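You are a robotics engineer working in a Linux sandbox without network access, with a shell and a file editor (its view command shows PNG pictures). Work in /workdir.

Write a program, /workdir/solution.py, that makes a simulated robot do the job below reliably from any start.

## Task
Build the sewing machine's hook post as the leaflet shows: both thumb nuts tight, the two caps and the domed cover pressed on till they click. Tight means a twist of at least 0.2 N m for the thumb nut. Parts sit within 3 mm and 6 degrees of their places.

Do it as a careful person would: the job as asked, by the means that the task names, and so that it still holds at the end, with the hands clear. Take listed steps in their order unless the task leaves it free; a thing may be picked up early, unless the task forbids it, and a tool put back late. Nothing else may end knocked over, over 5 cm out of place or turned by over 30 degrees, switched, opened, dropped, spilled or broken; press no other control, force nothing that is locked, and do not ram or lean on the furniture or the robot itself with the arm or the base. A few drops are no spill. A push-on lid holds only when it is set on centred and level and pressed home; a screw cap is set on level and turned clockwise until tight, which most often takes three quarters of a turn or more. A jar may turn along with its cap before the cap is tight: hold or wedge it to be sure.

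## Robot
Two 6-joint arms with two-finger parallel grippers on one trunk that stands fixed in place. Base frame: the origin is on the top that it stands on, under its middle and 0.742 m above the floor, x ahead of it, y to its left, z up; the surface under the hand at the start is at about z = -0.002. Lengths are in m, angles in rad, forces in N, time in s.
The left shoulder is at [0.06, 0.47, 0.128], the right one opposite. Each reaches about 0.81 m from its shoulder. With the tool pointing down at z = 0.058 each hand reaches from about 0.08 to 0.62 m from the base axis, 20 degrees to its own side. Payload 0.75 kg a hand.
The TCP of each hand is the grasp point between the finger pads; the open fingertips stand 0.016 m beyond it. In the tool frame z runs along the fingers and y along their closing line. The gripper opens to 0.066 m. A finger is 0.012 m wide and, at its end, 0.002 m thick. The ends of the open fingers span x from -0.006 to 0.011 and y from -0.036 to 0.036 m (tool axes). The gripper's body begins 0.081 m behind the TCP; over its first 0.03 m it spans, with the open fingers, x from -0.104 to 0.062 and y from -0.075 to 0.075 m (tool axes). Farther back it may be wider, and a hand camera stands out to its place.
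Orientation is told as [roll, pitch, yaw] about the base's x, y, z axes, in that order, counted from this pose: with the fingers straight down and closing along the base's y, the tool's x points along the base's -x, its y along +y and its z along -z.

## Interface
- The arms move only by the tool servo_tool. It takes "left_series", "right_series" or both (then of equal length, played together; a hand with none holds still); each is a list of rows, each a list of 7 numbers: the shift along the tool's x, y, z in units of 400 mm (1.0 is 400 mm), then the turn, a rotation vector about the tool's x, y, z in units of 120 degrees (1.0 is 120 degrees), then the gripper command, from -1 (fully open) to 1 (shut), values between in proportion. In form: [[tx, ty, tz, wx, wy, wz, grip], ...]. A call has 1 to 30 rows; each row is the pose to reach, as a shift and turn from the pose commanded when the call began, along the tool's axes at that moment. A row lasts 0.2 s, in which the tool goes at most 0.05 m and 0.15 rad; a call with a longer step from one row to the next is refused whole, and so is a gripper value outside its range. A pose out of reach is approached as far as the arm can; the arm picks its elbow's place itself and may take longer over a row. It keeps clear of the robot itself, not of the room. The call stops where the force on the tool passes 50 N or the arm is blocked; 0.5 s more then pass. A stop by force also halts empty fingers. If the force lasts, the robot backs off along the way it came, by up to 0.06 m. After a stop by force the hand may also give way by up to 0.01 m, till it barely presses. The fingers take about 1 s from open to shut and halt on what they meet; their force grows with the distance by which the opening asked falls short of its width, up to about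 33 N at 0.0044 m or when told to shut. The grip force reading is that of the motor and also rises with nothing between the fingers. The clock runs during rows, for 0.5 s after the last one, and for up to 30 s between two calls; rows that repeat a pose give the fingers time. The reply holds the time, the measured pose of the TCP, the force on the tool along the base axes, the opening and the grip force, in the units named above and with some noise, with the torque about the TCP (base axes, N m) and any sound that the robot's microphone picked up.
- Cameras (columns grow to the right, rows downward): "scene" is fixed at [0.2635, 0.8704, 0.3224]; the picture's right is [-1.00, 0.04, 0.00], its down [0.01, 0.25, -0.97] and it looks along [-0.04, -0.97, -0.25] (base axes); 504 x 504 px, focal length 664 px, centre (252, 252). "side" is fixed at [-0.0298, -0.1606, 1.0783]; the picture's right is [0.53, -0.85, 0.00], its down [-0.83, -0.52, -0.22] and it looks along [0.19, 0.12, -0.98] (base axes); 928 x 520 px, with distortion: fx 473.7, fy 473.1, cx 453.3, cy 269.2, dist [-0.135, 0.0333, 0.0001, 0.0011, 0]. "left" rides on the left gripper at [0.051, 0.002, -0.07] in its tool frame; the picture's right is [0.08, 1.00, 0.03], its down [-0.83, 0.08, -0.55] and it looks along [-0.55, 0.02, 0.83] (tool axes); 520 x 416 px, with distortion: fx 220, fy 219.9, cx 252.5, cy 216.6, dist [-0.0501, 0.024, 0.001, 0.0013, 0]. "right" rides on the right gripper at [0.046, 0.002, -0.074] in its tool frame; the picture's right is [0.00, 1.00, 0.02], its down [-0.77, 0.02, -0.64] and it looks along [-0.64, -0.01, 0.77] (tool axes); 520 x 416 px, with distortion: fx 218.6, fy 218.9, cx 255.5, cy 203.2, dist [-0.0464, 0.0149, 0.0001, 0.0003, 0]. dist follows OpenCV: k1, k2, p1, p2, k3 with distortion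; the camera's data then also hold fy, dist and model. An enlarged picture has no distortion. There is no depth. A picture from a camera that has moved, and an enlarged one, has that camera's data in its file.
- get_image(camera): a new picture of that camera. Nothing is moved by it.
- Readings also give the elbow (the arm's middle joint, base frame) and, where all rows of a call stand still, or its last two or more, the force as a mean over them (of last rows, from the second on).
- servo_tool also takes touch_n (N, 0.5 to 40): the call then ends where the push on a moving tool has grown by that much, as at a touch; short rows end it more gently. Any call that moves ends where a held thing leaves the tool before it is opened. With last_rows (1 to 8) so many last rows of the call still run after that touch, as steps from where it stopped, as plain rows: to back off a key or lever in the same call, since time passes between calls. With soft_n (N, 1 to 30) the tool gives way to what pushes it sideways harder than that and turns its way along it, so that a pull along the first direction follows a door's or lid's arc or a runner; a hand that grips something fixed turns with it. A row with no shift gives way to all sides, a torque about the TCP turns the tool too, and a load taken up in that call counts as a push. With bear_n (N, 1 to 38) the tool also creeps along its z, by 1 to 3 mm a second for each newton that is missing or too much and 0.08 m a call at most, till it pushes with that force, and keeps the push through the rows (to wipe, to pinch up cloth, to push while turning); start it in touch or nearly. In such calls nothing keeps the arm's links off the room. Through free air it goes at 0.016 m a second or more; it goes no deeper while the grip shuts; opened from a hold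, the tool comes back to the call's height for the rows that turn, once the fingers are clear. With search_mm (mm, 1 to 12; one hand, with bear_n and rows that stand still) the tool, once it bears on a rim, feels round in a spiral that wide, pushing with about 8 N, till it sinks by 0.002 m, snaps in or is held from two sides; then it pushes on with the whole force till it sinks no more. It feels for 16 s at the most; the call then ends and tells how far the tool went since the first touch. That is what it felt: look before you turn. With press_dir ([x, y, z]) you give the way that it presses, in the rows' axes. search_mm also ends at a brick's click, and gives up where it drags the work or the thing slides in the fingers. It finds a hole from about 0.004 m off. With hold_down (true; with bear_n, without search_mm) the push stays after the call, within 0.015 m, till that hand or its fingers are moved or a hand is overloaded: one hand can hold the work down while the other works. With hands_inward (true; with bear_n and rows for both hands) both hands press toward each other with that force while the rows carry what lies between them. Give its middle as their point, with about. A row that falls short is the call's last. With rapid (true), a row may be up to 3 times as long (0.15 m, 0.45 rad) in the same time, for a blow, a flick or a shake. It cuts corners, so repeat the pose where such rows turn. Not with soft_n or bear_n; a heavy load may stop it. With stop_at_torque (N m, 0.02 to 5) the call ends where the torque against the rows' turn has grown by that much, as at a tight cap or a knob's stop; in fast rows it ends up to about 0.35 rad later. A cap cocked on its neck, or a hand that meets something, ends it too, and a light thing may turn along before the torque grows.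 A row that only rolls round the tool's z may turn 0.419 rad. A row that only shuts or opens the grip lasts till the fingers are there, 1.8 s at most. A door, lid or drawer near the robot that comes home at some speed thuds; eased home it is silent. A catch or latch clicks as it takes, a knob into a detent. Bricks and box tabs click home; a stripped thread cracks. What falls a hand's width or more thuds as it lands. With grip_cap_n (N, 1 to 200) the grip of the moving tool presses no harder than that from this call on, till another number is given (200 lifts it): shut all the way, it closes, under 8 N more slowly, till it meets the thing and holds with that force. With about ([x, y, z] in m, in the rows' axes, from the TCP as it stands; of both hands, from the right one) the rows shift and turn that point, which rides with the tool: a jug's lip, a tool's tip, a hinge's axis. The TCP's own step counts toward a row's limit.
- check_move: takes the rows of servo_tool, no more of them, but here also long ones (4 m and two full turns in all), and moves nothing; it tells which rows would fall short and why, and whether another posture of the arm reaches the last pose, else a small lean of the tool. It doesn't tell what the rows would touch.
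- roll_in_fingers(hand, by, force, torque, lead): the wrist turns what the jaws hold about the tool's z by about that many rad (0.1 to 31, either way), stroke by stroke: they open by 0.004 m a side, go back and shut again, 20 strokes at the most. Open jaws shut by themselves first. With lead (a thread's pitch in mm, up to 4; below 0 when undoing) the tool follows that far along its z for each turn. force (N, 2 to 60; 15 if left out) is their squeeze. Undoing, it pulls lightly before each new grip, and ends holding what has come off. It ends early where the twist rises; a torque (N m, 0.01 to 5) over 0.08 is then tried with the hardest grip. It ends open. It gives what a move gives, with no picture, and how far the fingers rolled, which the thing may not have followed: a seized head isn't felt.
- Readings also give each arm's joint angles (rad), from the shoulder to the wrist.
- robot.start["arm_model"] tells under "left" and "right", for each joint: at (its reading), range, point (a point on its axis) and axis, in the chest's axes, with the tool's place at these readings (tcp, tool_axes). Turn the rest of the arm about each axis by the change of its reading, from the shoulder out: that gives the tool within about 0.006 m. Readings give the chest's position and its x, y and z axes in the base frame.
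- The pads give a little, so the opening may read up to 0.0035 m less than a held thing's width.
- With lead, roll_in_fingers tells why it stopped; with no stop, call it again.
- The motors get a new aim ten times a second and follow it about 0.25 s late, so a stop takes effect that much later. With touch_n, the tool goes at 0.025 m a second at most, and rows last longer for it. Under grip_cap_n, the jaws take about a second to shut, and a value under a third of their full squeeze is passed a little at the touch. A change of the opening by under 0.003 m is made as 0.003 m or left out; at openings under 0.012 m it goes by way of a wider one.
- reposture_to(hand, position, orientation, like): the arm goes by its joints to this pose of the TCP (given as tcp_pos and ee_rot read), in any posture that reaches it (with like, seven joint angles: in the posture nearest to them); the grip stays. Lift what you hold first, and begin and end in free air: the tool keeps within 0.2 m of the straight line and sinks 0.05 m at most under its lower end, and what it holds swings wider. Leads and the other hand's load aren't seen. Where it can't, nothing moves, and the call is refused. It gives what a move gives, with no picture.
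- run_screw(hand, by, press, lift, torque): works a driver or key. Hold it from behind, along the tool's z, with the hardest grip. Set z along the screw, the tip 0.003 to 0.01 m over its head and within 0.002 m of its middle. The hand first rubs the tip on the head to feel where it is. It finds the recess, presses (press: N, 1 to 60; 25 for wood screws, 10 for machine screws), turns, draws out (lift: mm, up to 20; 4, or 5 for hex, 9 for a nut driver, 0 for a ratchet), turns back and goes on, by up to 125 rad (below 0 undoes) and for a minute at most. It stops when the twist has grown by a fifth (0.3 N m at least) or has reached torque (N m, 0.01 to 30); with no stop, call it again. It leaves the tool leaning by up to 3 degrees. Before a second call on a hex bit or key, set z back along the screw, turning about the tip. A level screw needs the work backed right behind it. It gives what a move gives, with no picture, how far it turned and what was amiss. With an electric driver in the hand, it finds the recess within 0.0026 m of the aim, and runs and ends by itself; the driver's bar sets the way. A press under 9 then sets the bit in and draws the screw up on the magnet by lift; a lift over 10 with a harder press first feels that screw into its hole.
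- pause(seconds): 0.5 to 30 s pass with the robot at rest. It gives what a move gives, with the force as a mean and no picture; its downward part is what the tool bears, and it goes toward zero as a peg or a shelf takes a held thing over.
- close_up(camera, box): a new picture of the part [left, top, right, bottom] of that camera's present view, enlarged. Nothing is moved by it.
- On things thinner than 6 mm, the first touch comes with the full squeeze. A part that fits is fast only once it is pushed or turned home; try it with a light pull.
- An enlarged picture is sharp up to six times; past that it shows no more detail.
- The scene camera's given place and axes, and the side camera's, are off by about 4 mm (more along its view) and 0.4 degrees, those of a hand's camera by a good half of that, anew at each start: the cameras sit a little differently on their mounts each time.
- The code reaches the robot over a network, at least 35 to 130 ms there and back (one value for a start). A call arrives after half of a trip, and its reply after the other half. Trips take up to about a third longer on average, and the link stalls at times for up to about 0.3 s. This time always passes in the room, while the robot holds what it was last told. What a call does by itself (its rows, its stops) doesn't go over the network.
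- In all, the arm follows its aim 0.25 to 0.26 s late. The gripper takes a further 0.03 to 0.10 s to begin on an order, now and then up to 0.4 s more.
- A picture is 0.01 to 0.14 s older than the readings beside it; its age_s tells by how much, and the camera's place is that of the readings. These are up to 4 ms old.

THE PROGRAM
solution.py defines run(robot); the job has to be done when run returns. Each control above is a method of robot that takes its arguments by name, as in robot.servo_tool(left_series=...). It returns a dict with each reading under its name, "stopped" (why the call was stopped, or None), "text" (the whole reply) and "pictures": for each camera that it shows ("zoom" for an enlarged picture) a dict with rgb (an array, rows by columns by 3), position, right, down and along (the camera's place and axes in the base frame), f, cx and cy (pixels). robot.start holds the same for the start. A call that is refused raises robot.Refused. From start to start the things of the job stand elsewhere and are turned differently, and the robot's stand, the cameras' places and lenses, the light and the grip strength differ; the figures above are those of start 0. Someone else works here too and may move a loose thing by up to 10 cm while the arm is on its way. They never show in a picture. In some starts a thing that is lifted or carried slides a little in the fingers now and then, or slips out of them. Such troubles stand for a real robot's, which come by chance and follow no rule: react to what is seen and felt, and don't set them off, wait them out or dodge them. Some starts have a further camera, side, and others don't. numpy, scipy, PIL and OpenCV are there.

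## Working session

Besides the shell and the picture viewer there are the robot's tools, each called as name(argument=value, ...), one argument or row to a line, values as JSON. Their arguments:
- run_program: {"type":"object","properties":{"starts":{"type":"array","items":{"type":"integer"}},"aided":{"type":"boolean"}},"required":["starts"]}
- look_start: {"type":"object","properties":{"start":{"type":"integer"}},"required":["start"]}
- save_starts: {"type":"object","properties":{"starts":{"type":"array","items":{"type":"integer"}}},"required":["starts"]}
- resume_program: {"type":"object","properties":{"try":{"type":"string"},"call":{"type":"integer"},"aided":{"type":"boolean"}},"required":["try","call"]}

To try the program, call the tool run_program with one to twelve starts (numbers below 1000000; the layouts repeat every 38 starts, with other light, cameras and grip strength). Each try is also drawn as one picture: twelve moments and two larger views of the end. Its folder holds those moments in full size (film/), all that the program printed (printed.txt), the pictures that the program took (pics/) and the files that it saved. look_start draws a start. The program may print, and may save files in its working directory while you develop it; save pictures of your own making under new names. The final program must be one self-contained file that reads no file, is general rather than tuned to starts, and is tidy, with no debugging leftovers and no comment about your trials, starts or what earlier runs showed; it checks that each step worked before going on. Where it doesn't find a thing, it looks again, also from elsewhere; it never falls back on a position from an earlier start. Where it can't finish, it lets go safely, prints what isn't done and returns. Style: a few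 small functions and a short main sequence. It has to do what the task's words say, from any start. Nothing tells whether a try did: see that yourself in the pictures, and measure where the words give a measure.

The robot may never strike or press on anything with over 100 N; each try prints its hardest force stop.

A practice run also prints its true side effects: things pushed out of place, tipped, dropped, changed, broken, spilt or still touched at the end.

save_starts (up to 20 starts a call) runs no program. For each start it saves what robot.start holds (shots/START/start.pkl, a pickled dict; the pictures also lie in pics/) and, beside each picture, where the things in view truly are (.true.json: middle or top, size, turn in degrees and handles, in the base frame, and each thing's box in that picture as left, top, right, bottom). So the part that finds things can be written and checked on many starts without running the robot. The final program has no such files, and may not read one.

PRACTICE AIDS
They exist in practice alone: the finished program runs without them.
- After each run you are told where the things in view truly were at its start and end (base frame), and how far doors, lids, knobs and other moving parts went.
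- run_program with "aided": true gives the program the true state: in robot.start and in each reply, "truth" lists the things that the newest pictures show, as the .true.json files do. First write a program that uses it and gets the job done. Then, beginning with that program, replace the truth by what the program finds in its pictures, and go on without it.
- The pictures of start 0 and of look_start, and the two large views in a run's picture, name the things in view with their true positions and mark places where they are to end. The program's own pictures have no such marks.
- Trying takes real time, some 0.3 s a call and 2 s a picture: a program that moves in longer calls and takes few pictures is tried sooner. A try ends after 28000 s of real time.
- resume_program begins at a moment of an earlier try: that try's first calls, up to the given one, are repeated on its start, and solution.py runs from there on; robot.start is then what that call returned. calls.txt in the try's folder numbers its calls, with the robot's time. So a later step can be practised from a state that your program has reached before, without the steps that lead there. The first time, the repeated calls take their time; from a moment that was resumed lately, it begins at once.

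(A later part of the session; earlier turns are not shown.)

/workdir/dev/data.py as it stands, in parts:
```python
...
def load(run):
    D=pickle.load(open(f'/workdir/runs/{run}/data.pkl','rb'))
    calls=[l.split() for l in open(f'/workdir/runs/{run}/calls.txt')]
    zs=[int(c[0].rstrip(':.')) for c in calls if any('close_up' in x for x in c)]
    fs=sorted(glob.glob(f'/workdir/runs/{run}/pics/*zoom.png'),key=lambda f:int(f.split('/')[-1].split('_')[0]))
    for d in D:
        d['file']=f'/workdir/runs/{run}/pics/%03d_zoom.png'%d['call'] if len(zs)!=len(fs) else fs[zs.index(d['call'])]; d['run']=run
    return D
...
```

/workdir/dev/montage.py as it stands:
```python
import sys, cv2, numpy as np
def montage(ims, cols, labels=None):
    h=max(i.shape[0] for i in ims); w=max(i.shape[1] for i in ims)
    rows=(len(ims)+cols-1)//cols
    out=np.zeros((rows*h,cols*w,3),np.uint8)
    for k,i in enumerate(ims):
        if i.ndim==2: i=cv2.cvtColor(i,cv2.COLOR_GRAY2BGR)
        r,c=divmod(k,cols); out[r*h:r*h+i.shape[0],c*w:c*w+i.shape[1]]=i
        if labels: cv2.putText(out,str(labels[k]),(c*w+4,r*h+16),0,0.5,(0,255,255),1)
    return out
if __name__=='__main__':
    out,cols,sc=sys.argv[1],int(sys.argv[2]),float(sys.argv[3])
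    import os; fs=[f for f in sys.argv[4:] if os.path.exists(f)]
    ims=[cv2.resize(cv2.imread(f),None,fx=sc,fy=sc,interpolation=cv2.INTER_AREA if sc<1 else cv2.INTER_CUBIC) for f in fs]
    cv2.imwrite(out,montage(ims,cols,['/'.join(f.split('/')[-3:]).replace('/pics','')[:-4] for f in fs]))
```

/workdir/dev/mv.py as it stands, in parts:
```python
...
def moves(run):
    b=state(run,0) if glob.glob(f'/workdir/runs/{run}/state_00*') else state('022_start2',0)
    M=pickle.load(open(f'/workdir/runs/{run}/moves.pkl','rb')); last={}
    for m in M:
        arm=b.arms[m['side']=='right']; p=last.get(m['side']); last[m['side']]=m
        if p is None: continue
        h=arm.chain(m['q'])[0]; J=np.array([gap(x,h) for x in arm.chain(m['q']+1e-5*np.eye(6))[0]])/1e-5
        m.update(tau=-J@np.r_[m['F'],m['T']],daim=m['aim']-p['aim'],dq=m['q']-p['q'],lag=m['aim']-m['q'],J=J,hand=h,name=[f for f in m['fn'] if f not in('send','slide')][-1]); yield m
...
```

View /tmp/m.png

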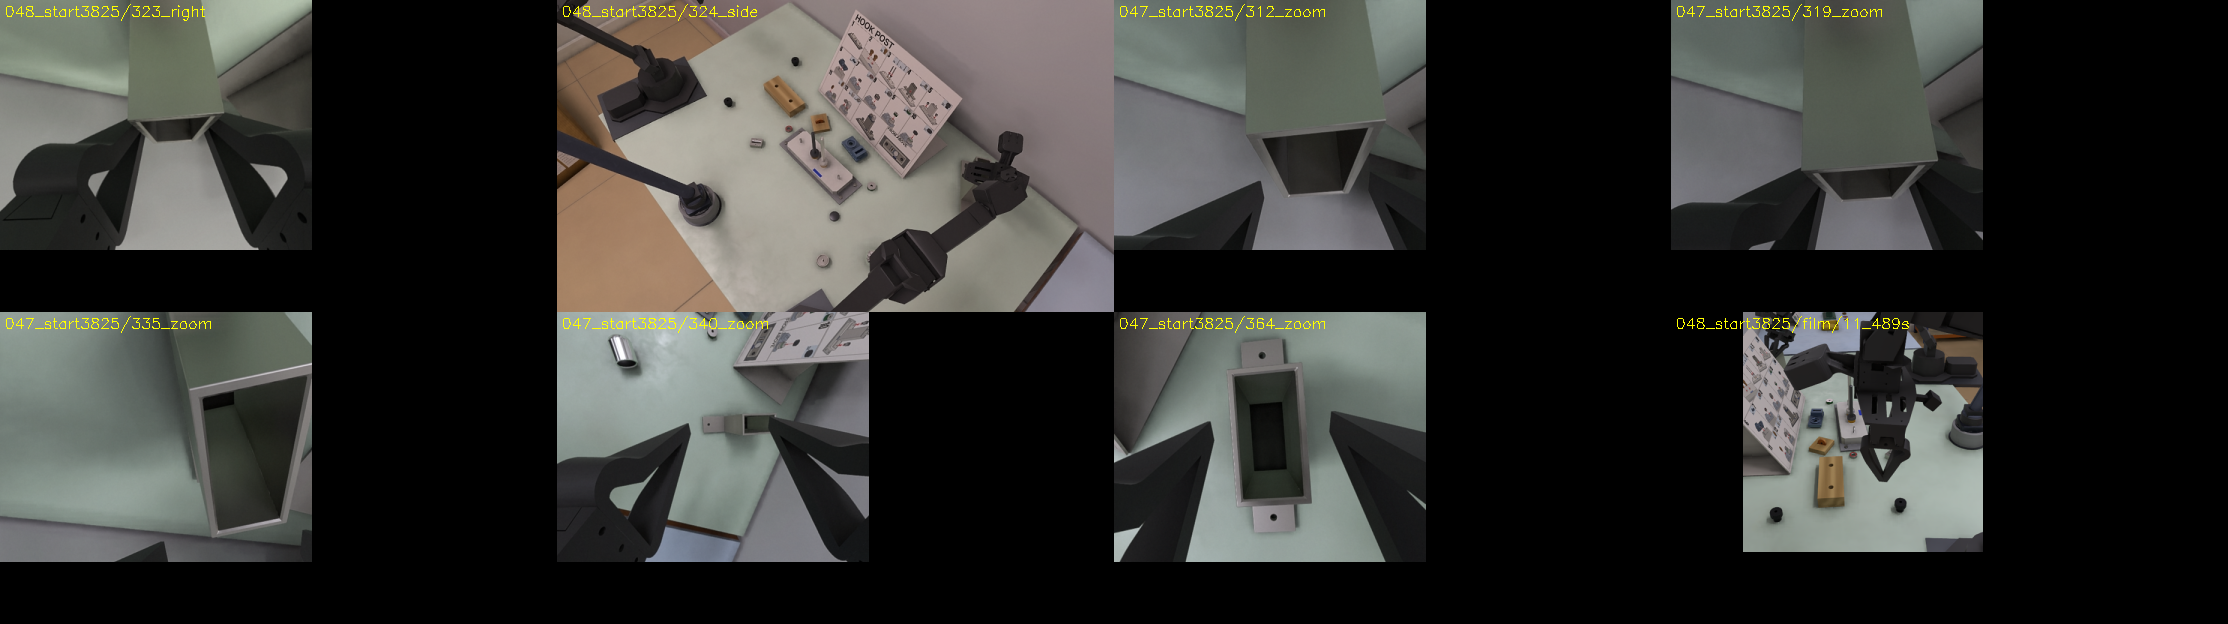

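```bash
cd /workdir && cp runs/048_start3825/solution.py solution.py
```

```text
(no output)
```

resume_program(
  try="047_start3825",
  call=282,
  aided=true,
)

```text
start 3825: the program ran to its end; ended at 486 s after 3 calls; force stops 0; side effects: post column is still touched; picture: runs/049_start3825/film.png
truly, at the start (base frame, m): flanged bush middle [0.283, 0.227, 0.011], turned 63.0 degrees; short feed shaft middle [0.385, 0.166, 0.071], turned 52.0 degrees; flanged bush middle [0.452, 0.252, 0.011], turned -106.0 degrees; long hook shaft middle [0.376, 0.245, 0.08], turned -129.0 degrees; post column middle [0.675, -0.333, 0.055], turned 48.0 degrees; head plate middle [0.459, -0.077, 0.013], turned 91.0 degrees; ball bearing middle [0.331, 0.096, 0.001], turned 82.0 degrees; rotary hook middle [0.206, -0.307, 0.011], turned 83.0 degrees; green bobbin middle [0.432, -0.202, 0.003], turned 90.0 degrees; feed wheel middle [0.421, 0.06, 0.016], turned 72.0 degrees; thumb nut middle [0.215, 0.285, 0.01], turned -78.0 degrees; thumb nut middle [0.483, 0.322, 0.01], turned 92.0 degrees; bobbin cap middle [0.296, -0.22, 0.002], turned -93.0 degrees; needle plate cap middle [0.224, 0.102, 0.005], turned 51.0 degrees; domed cover middle [0.32, -0.375, 0.018], turned 141.0 degrees; shaft block middle [0.38, 0.205, 0.013], turned -83.0 degrees
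truly, at the end (base frame, m): flanged bush middle [0.351, -0.079, 0.021], turned -41.0 degrees; short feed shaft middle [0.344, -0.042, 0.078], turned -8.0 degrees; flanged bush middle [0.344, -0.042, 0.021], turned -71.0 degrees; long hook shaft middle [0.351, -0.078, 0.087], turned 137.0 degrees; post column middle [0.671, -0.334, 0.073], turned 48.0 degrees; head plate middle [0.459, -0.077, 0.013], turned 91.0 degrees; ball bearing middle [0.331, 0.096, 0.001], turned 82.0 degrees; rotary hook middle [0.206, -0.307, 0.011], turned 83.0 degrees; green bobbin middle [0.432, -0.202, 0.003], turned 90.0 degrees; feed wheel middle [0.421, 0.06, 0.016], turned 72.0 degrees; thumb nut middle [0.215, 0.285, 0.01], turned -78.0 degrees; thumb nut middle [0.483, 0.322, 0.01], turned 92.0 degrees; bobbin cap middle [0.296, -0.22, 0.002], turned -93.0 degrees; needle plate cap middle [0.224, 0.102, 0.005], turned 51.0 degrees; leaflet middle [0.597, -0.018, 0.127], turned -85.0 degrees; shaft block middle [0.378, 0.209, 0.013], turned -84.0 degrees
time_s: 483.9
right_tcp_pos: [0.6684, -0.3256, 0.1167]
right_ee_rot: [-0.059, -0.672, 0.955]
right_force: [11.8, 1.1, -5.9]
right_ft_torque: [-0.12, 0.16, 0.15]
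right_width: 0.0413
right_grip_force: 33.2
right_joint angles: [0.094, 0.675, 0.0, 1.072, 0.559, 0.953, -1.066]
right_elbow: [0.2931, -0.4479, 0.3248]
right joints allow a turn about the tool's z of: [4.014, -1.92]
[{'name': 'post column', 'centre': [0.671, -0.334, 0.073], 'size': [0.192, 0.042, 0.114], 'yaw': 48.0, 'tilt': 2, 'foot_top_z': [0.013, 0.132]}, {'name': 'leaflet', 'centre': [0.597, -0.018, 0.127], 'size': [0.409, 0.187, 0.258], 'yaw': -85.0, 'tilt': 0, 'foot_top_z': [-0.002, 0.256]}]
[{'name': 'post column', 'centre': [0.671, -0.334, 0.073], 'size': [0.192, 0.042, 0.114], 'yaw': 48.0, 'tilt': 2, 'foot_top_z': [0.013, 0.132]}, {'name': 'leaflet', 'centre': [0.597, -0.018, 0.127], 'size': [0.409, 0.187, 0.258], 'yaw': -85.0, 'tilt': 0, 'foot_top_z': [-0.002, 0.256]}]
[9.6, 0.9, -6.5]
```

resume_program(
  try="047_start3825",
  call=284,
  aided=true,
)

```text
start 3825: the program ran to its end; ended at 488 s after 3 calls; force stops 1, the hardest at 50 N; side effects: post column is still touched; picture: runs/050_start3825/film.png
truly, at the start (base frame, m): flanged bush middle [0.283, 0.227, 0.011], turned 63.0 degrees; short feed shaft middle [0.385, 0.166, 0.071], turned 52.0 degrees; flanged bush middle [0.452, 0.252, 0.011], turned -106.0 degrees; long hook shaft middle [0.376, 0.245, 0.08], turned -129.0 degrees; post column middle [0.675, -0.333, 0.055], turned 48.0 degrees; head plate middle [0.459, -0.077, 0.013], turned 91.0 degrees; ball bearing middle [0.331, 0.096, 0.001], turned 82.0 degrees; rotary hook middle [0.206, -0.307, 0.011], turned 83.0 degrees; green bobbin middle [0.432, -0.202, 0.003], turned 90.0 degrees; feed wheel middle [0.421, 0.06, 0.016], turned 72.0 degrees; thumb nut middle [0.215, 0.285, 0.01], turned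 -78.0 degrees; thumb nut middle [0.483, 0.322, 0.01], turned 92.0 degrees; bobbin cap middle [0.296, -0.22, 0.002], turned -93.0 degrees; needle plate cap middle [0.224, 0.102, 0.005], turned 51.0 degrees; domed cover middle [0.32, -0.375, 0.018], turned 141.0 degrees; shaft block middle [0.38, 0.205, 0.013], turned -83.0 degrees
truly, at the end (base frame, m): short feed shaft middle [0.344, -0.042, 0.078], turned -8.0 degrees; flanged bush middle [0.344, -0.042, 0.021], turned -71.0 degrees; long hook shaft middle [0.351, -0.078, 0.087], turned 137.0 degrees; post column middle [0.661, -0.35, 0.073], turned 45.0 degrees; head plate middle [0.459, -0.077, 0.013], turned 91.0 degrees; ball bearing middle [0.331, 0.096, 0.001], turned 82.0 degrees; rotary hook middle [0.206, -0.307, 0.011], turned 83.0 degrees; green bobbin middle [0.432, -0.202, 0.003], turned 90.0 degrees; feed wheel middle [0.421, 0.06, 0.016], turned 72.0 degrees; thumb nut middle [0.215, 0.285, 0.01], turned -78.0 degrees; thumb nut middle [0.483, 0.322, 0.01], turned 92.0 degrees; bobbin cap middle [0.296, -0.22, 0.002], turned -93.0 degrees; needle plate cap middle [0.224, 0.102, 0.005], turned 51.0 degrees; domed cover middle [0.32, -0.375, 0.018], turned 141.0 degrees; leaflet middle [0.597, -0.018, 0.127], turned -85.0 degrees; shaft block middle [0.378, 0.209, 0.013], turned -84.0 degrees
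time_s: 485.7
right_tcp_pos: [0.6629, -0.3511, 0.117]
right_ee_rot: [0.068, -0.666, 0.815]
right_force: [2.7, -0.1, -2.1]
right_ft_torque: [0.06, 0.12, 0.1]
right_width: 0.0413
right_grip_force: 33.2
right_joint angles: [0.038, 0.672, 0.0, 1.073, 0.599, 1.021, -1.023]
right_elbow: [0.2931, -0.4609, 0.3258]
right joints allow a turn about the tool's z of: [4.014, -1.92]
stops so far: 1, the hardest at 50 N
stopped in row 4 (right hand): the force on the tool passed its limit at 50 N (the readings are from after the stop); the commanded pose is now the measured one
[{'name': 'post column', 'centre': [0.661, -0.352, 0.074], 'size': [0.192, 0.042, 0.114], 'yaw': 45.0, 'tilt': 7, 'foot_top_z': [0.012, 0.135]}, {'name': 'leaflet', 'centre': [0.597, -0.018, 0.127], 'size': [0.409, 0.187, 0.258], 'yaw': -85.0, 'tilt': 0, 'foot_top_z': [-0.002, 0.256]}]
[{'name': 'post column', 'centre': [0.66, -0.35, 0.074], 'size': [0.192, 0.042, 0.114], 'yaw': 45.0, 'tilt': 7, 'foot_top_z': [0.012, 0.135]}, {'name': 'leaflet', 'centre': [0.597, -0.018, 0.127], 'size': [0.409, 0.187, 0.258], 'yaw': -85.0, 'tilt': 0, 'foot_top_z': [-0.002, 0.256]}]
[-0.8, -0.2, -1.9]
```

```bash
cd /workdir && cp /tmp/final_047.py solution.py; python3 dev/montage.py /tmp/m.png 2 0.9 $(ls runs/049*/pics/*.png | tail -2) $(ls runs/050*/pics/*.png | tail -2)
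```

```text
(no output)
```

View /tmp/m.png

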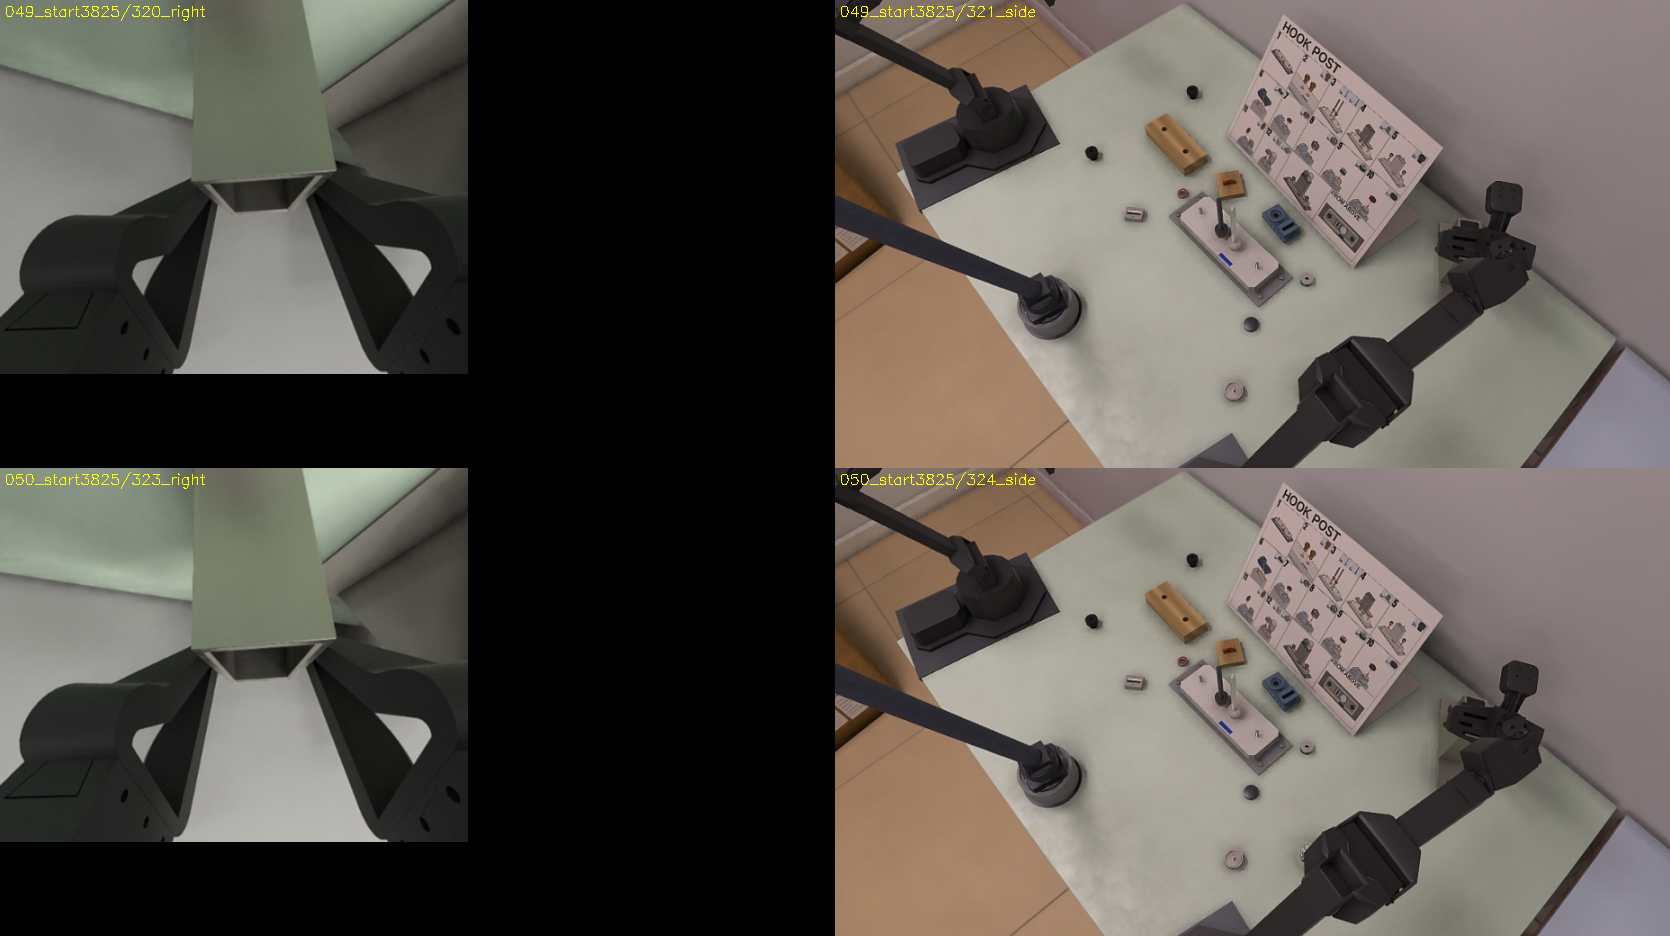

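```bash
cd /workdir && cat > /tmp/a.py <<'E'
import glob,pickle,re,numpy as np
np.set_printoptions(precision=2,suppress=True,linewidth=200)
for d in sorted(glob.glob('/workdir/runs/03[2-7]_*')):
    try: M={m['call']:m for m in pickle.load(open(d+'/moves.pkl','rb'))}
    except Exception: continue
    k=-1
    for l in open(d+'/log.txt'):
        if ' STEP ' in l: k=int(l.split()[-1])
        if 'passed its limit' in l:
            c=int(l[1:].split()[0]); m=M[c]
            print(d[14:],k,c,m['fn'][-3:-1],re.search(r'row \d+',l)[0],'of',m['n'],re.search(r'at \d+ N',l)[0],re.search(r'\[[^\]]*\] F',l)[0],m['F'].round(),m['q'][1:5])
E
python3 /tmp/a.py
```

```text
032_start16 8 1033 ['press', 'sink'] row 7 of 8 at 50 N [370.4 -65.3 170.9] F [2. 1. 6.] [-1.03  1.1  -0.03  1.21]
032_start2 8 885 ['press', 'sink'] row 8 of 8 at 54 N [353.1  72.5 170.6] F [-0. -1.  6.] [-1.07  1.18 -0.01  1.19]
032_start4 6 873 ['let_go', 'set_jaws'] row 1 of 1 at 63 N [221.5  39.7  86.8] F [-8. 19. -3.] [-1.03  1.39 -0.3   1.14]
032_start4 8 979 ['press', 'sink'] row 8 of 8 at 63 N [261.4 -69.8 180.6] F [-1. -1.  3.] [-1.08  1.13 -0.05  1.53]
033_start22 8 1086 ['press', 'sink'] row 7 of 8 at 52 N [359.8  87.6 188.2] F [ 3. -4.  5.] [-1.12  1.2  -0.04  1.19]
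033_start25 8 934 ['press', 'sink'] row 7 of 8 at 50 N [348.4 -71.3 172.5] F [1. 2. 5.] [-1.08  1.19 -0.07  1.21]
033_start33 8 900 ['press', 'sink'] row 7 of 8 at 54 N [369.4  13.7 165.6] F [ 0. -2.  3.] [-1.04  1.21  0.02  0.94]
034_start22 8 898 ['press', 'sink'] row 8 of 8 at 50 N [357.2  98.6 184.3] F [-4.  4. -3.] [-0.96  0.95 -0.    1.54]
034_start25 8 870 ['press', 'sink'] row 4 of 8 at 51 N [349.2 -81.9 170.5] F [-4. -5. -1.] [-0.92  0.92 -0.07  1.57]
034_start29 8 841 ['press', 'sink'] row 6 of 8 at 50 N [300.2  13.3 162. ] F [ 2. -5.  3.] [-1.    1.08  0.1   1.2 ]
034_start35 8 1078 ['press', 'sink'] row 7 of 8 at 50 N [338.8 -29.4 171. ] F [-1. -3.  1.] [-0.98  1.03 -0.07  1.27]
036_start113 8 993 ['press', 'sink'] row 8 of 8 at 50 N [329.6 -58.5 171.3] F [-3. -6. -3.] [-0.91  0.9  -0.02  1.52]
036_start85 8 849 ['press', 'sink'] row 8 of 8 at 50 N [324.4  16.3 172.6] F [ 2. -4.  4.] [-0.95  0.99 -0.    1.24]
037_start102 8 944 ['press', 'sink'] row 8 of 8 at 50 N [360.9  46.9 172.3] F [ 0. -0.  4.] [-0.99  1.06 -0.01  1.24]
037_start103 8 937 ['press', 'sink'] row 8 of 8 at 50 N [281.9 -25.1 173.3] F [-3. -7. -4.] [-0.89  0.85  0.06  1.57]
037_start88 8 883 ['press', 'sink'] row 6 of 8 at 50 N [333.3  19.5 179.1] F [ 3. -5.  4.] [-0.96  0.98 -0.04  1.27]
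037_start99 8 969 ['press', 'sink'] row 5 of 8 at 54 N [239.3 -26.4 162.8] F [-0. -2.  3.] [-0.95  1.01  0.04  1.48]
```

```bash
cd /workdir && cat > solution.py <<'E'
import numpy as np
from scipy.spatial.transform import Rotation
def run(robot):
    R = Rotation.from_euler("xyz", robot.start["right_ee_rot"]).as_matrix() @ np.diag([-1.0, 1, -1])
    for step, n in ((0, 0, 8), 6), ((0, 0, 8), 6), ((0, 0, -8), 6), ((0, 0, 35), 4), ((0, 0, -10), 10), ((-35, 0, 0), 6):
        d = R.T @ np.array(step) / 400
        r = robot.servo_tool(right_series=[[*map(float, d * k), 0, 0, 0, 1] for k in range(1, n + 1)])
        print(step, n, r["right_tcp_pos"], r["right_force"], r["stopped"])
E
```

```text
(no output)
```

resume_program(
  try="047_start3825",
  call=282,
  aided=true,
)

```text
start 3825: the program ran to its end; ended at 493 s after 6 calls; force stops 2, the hardest at 68 N; side effects: post column is still touched; picture: runs/051_start3825/film.png
truly, at the start (base frame, m): flanged bush middle [0.283, 0.227, 0.011], turned 63.0 degrees; short feed shaft middle [0.385, 0.166, 0.071], turned 52.0 degrees; flanged bush middle [0.452, 0.252, 0.011], turned -106.0 degrees; long hook shaft middle [0.376, 0.245, 0.08], turned -129.0 degrees; post column middle [0.675, -0.333, 0.055], turned 48.0 degrees; head plate middle [0.459, -0.077, 0.013], turned 91.0 degrees; ball bearing middle [0.331, 0.096, 0.001], turned 82.0 degrees; rotary hook middle [0.206, -0.307, 0.011], turned 83.0 degrees; green bobbin middle [0.432, -0.202, 0.003], turned 90.0 degrees; feed wheel middle [0.421, 0.06, 0.016], turned 72.0 degrees; thumb nut middle [0.215, 0.285, 0.01], turned -78.0 degrees; thumb nut middle [0.483, 0.322, 0.01], turned 92.0 degrees; bobbin cap middle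 [0.296, -0.22, 0.002], turned -93.0 degrees; needle plate cap middle [0.224, 0.102, 0.005], turned 51.0 degrees; domed cover middle [0.32, -0.375, 0.018], turned 141.0 degrees; shaft block middle [0.38, 0.205, 0.013], turned -83.0 degrees
truly, at the end (base frame, m): short feed shaft middle [0.344, -0.042, 0.078], turned -8.0 degrees; flanged bush middle [0.344, -0.042, 0.021], turned -71.0 degrees; long hook shaft middle [0.351, -0.078, 0.087], turned 137.0 degrees; post column middle [0.649, -0.335, 0.093], turned 48.0 degrees; head plate middle [0.459, -0.077, 0.013], turned 91.0 degrees; ball bearing middle [0.331, 0.096, 0.001], turned 82.0 degrees; rotary hook middle [0.206, -0.307, 0.011], turned 83.0 degrees; green bobbin middle [0.432, -0.202, 0.003], turned 90.0 degrees; feed wheel middle [0.421, 0.06, 0.016], turned 72.0 degrees; thumb nut middle [0.215, 0.285, 0.01], turned -78.0 degrees; thumb nut middle [0.483, 0.322, 0.01], turned 92.0 degrees; bobbin cap middle [0.296, -0.22, 0.002], turned -93.0 degrees; needle plate cap middle [0.224, 0.102, 0.005], turned 51.0 degrees; leaflet middle [0.597, -0.018, 0.127], turned -85.0 degrees; shaft block middle [0.378, 0.209, 0.013], turned -84.0 degrees
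(0, 0, 8) 6 [0.6675, -0.3252, 0.1583] [3.2, -0.4, -10.2] None
(0, 0, 8) 6 [0.6674, -0.3257, 0.2147] [-5.2, -0.8, -9.6] None
(0, 0, -8) 6 [0.6696, -0.3265, 0.1652] [18.9, 1.2, -2.4] None
(0, 0, 35) 4 [0.6643, -0.3259, 0.2853] [-8.1, -0.9, -6.3] None
(0, 0, -10) 10 [0.6736, -0.327, 0.1975] [-5.2, -0.2, -7.1] stopped in row 4 (right hand): the force on the tool passed its limit at 50 N (the readings are from after the stop); the commanded pose is now the measured one
(-35, 0, 0) 6 [0.6521, -0.3311, 0.1253] [-15.9, -0.7, -7.6] stopped in row 3 (right hand): the force on the tool passed its limit at 68 N (the readings are from after the stop); the commanded pose is now the measured one
```

```bash
cd /workdir && cp /tmp/final_047.py solution.py && cmp solution.py runs/047_start3825/solution.py && echo restored
```

```text
restored
```

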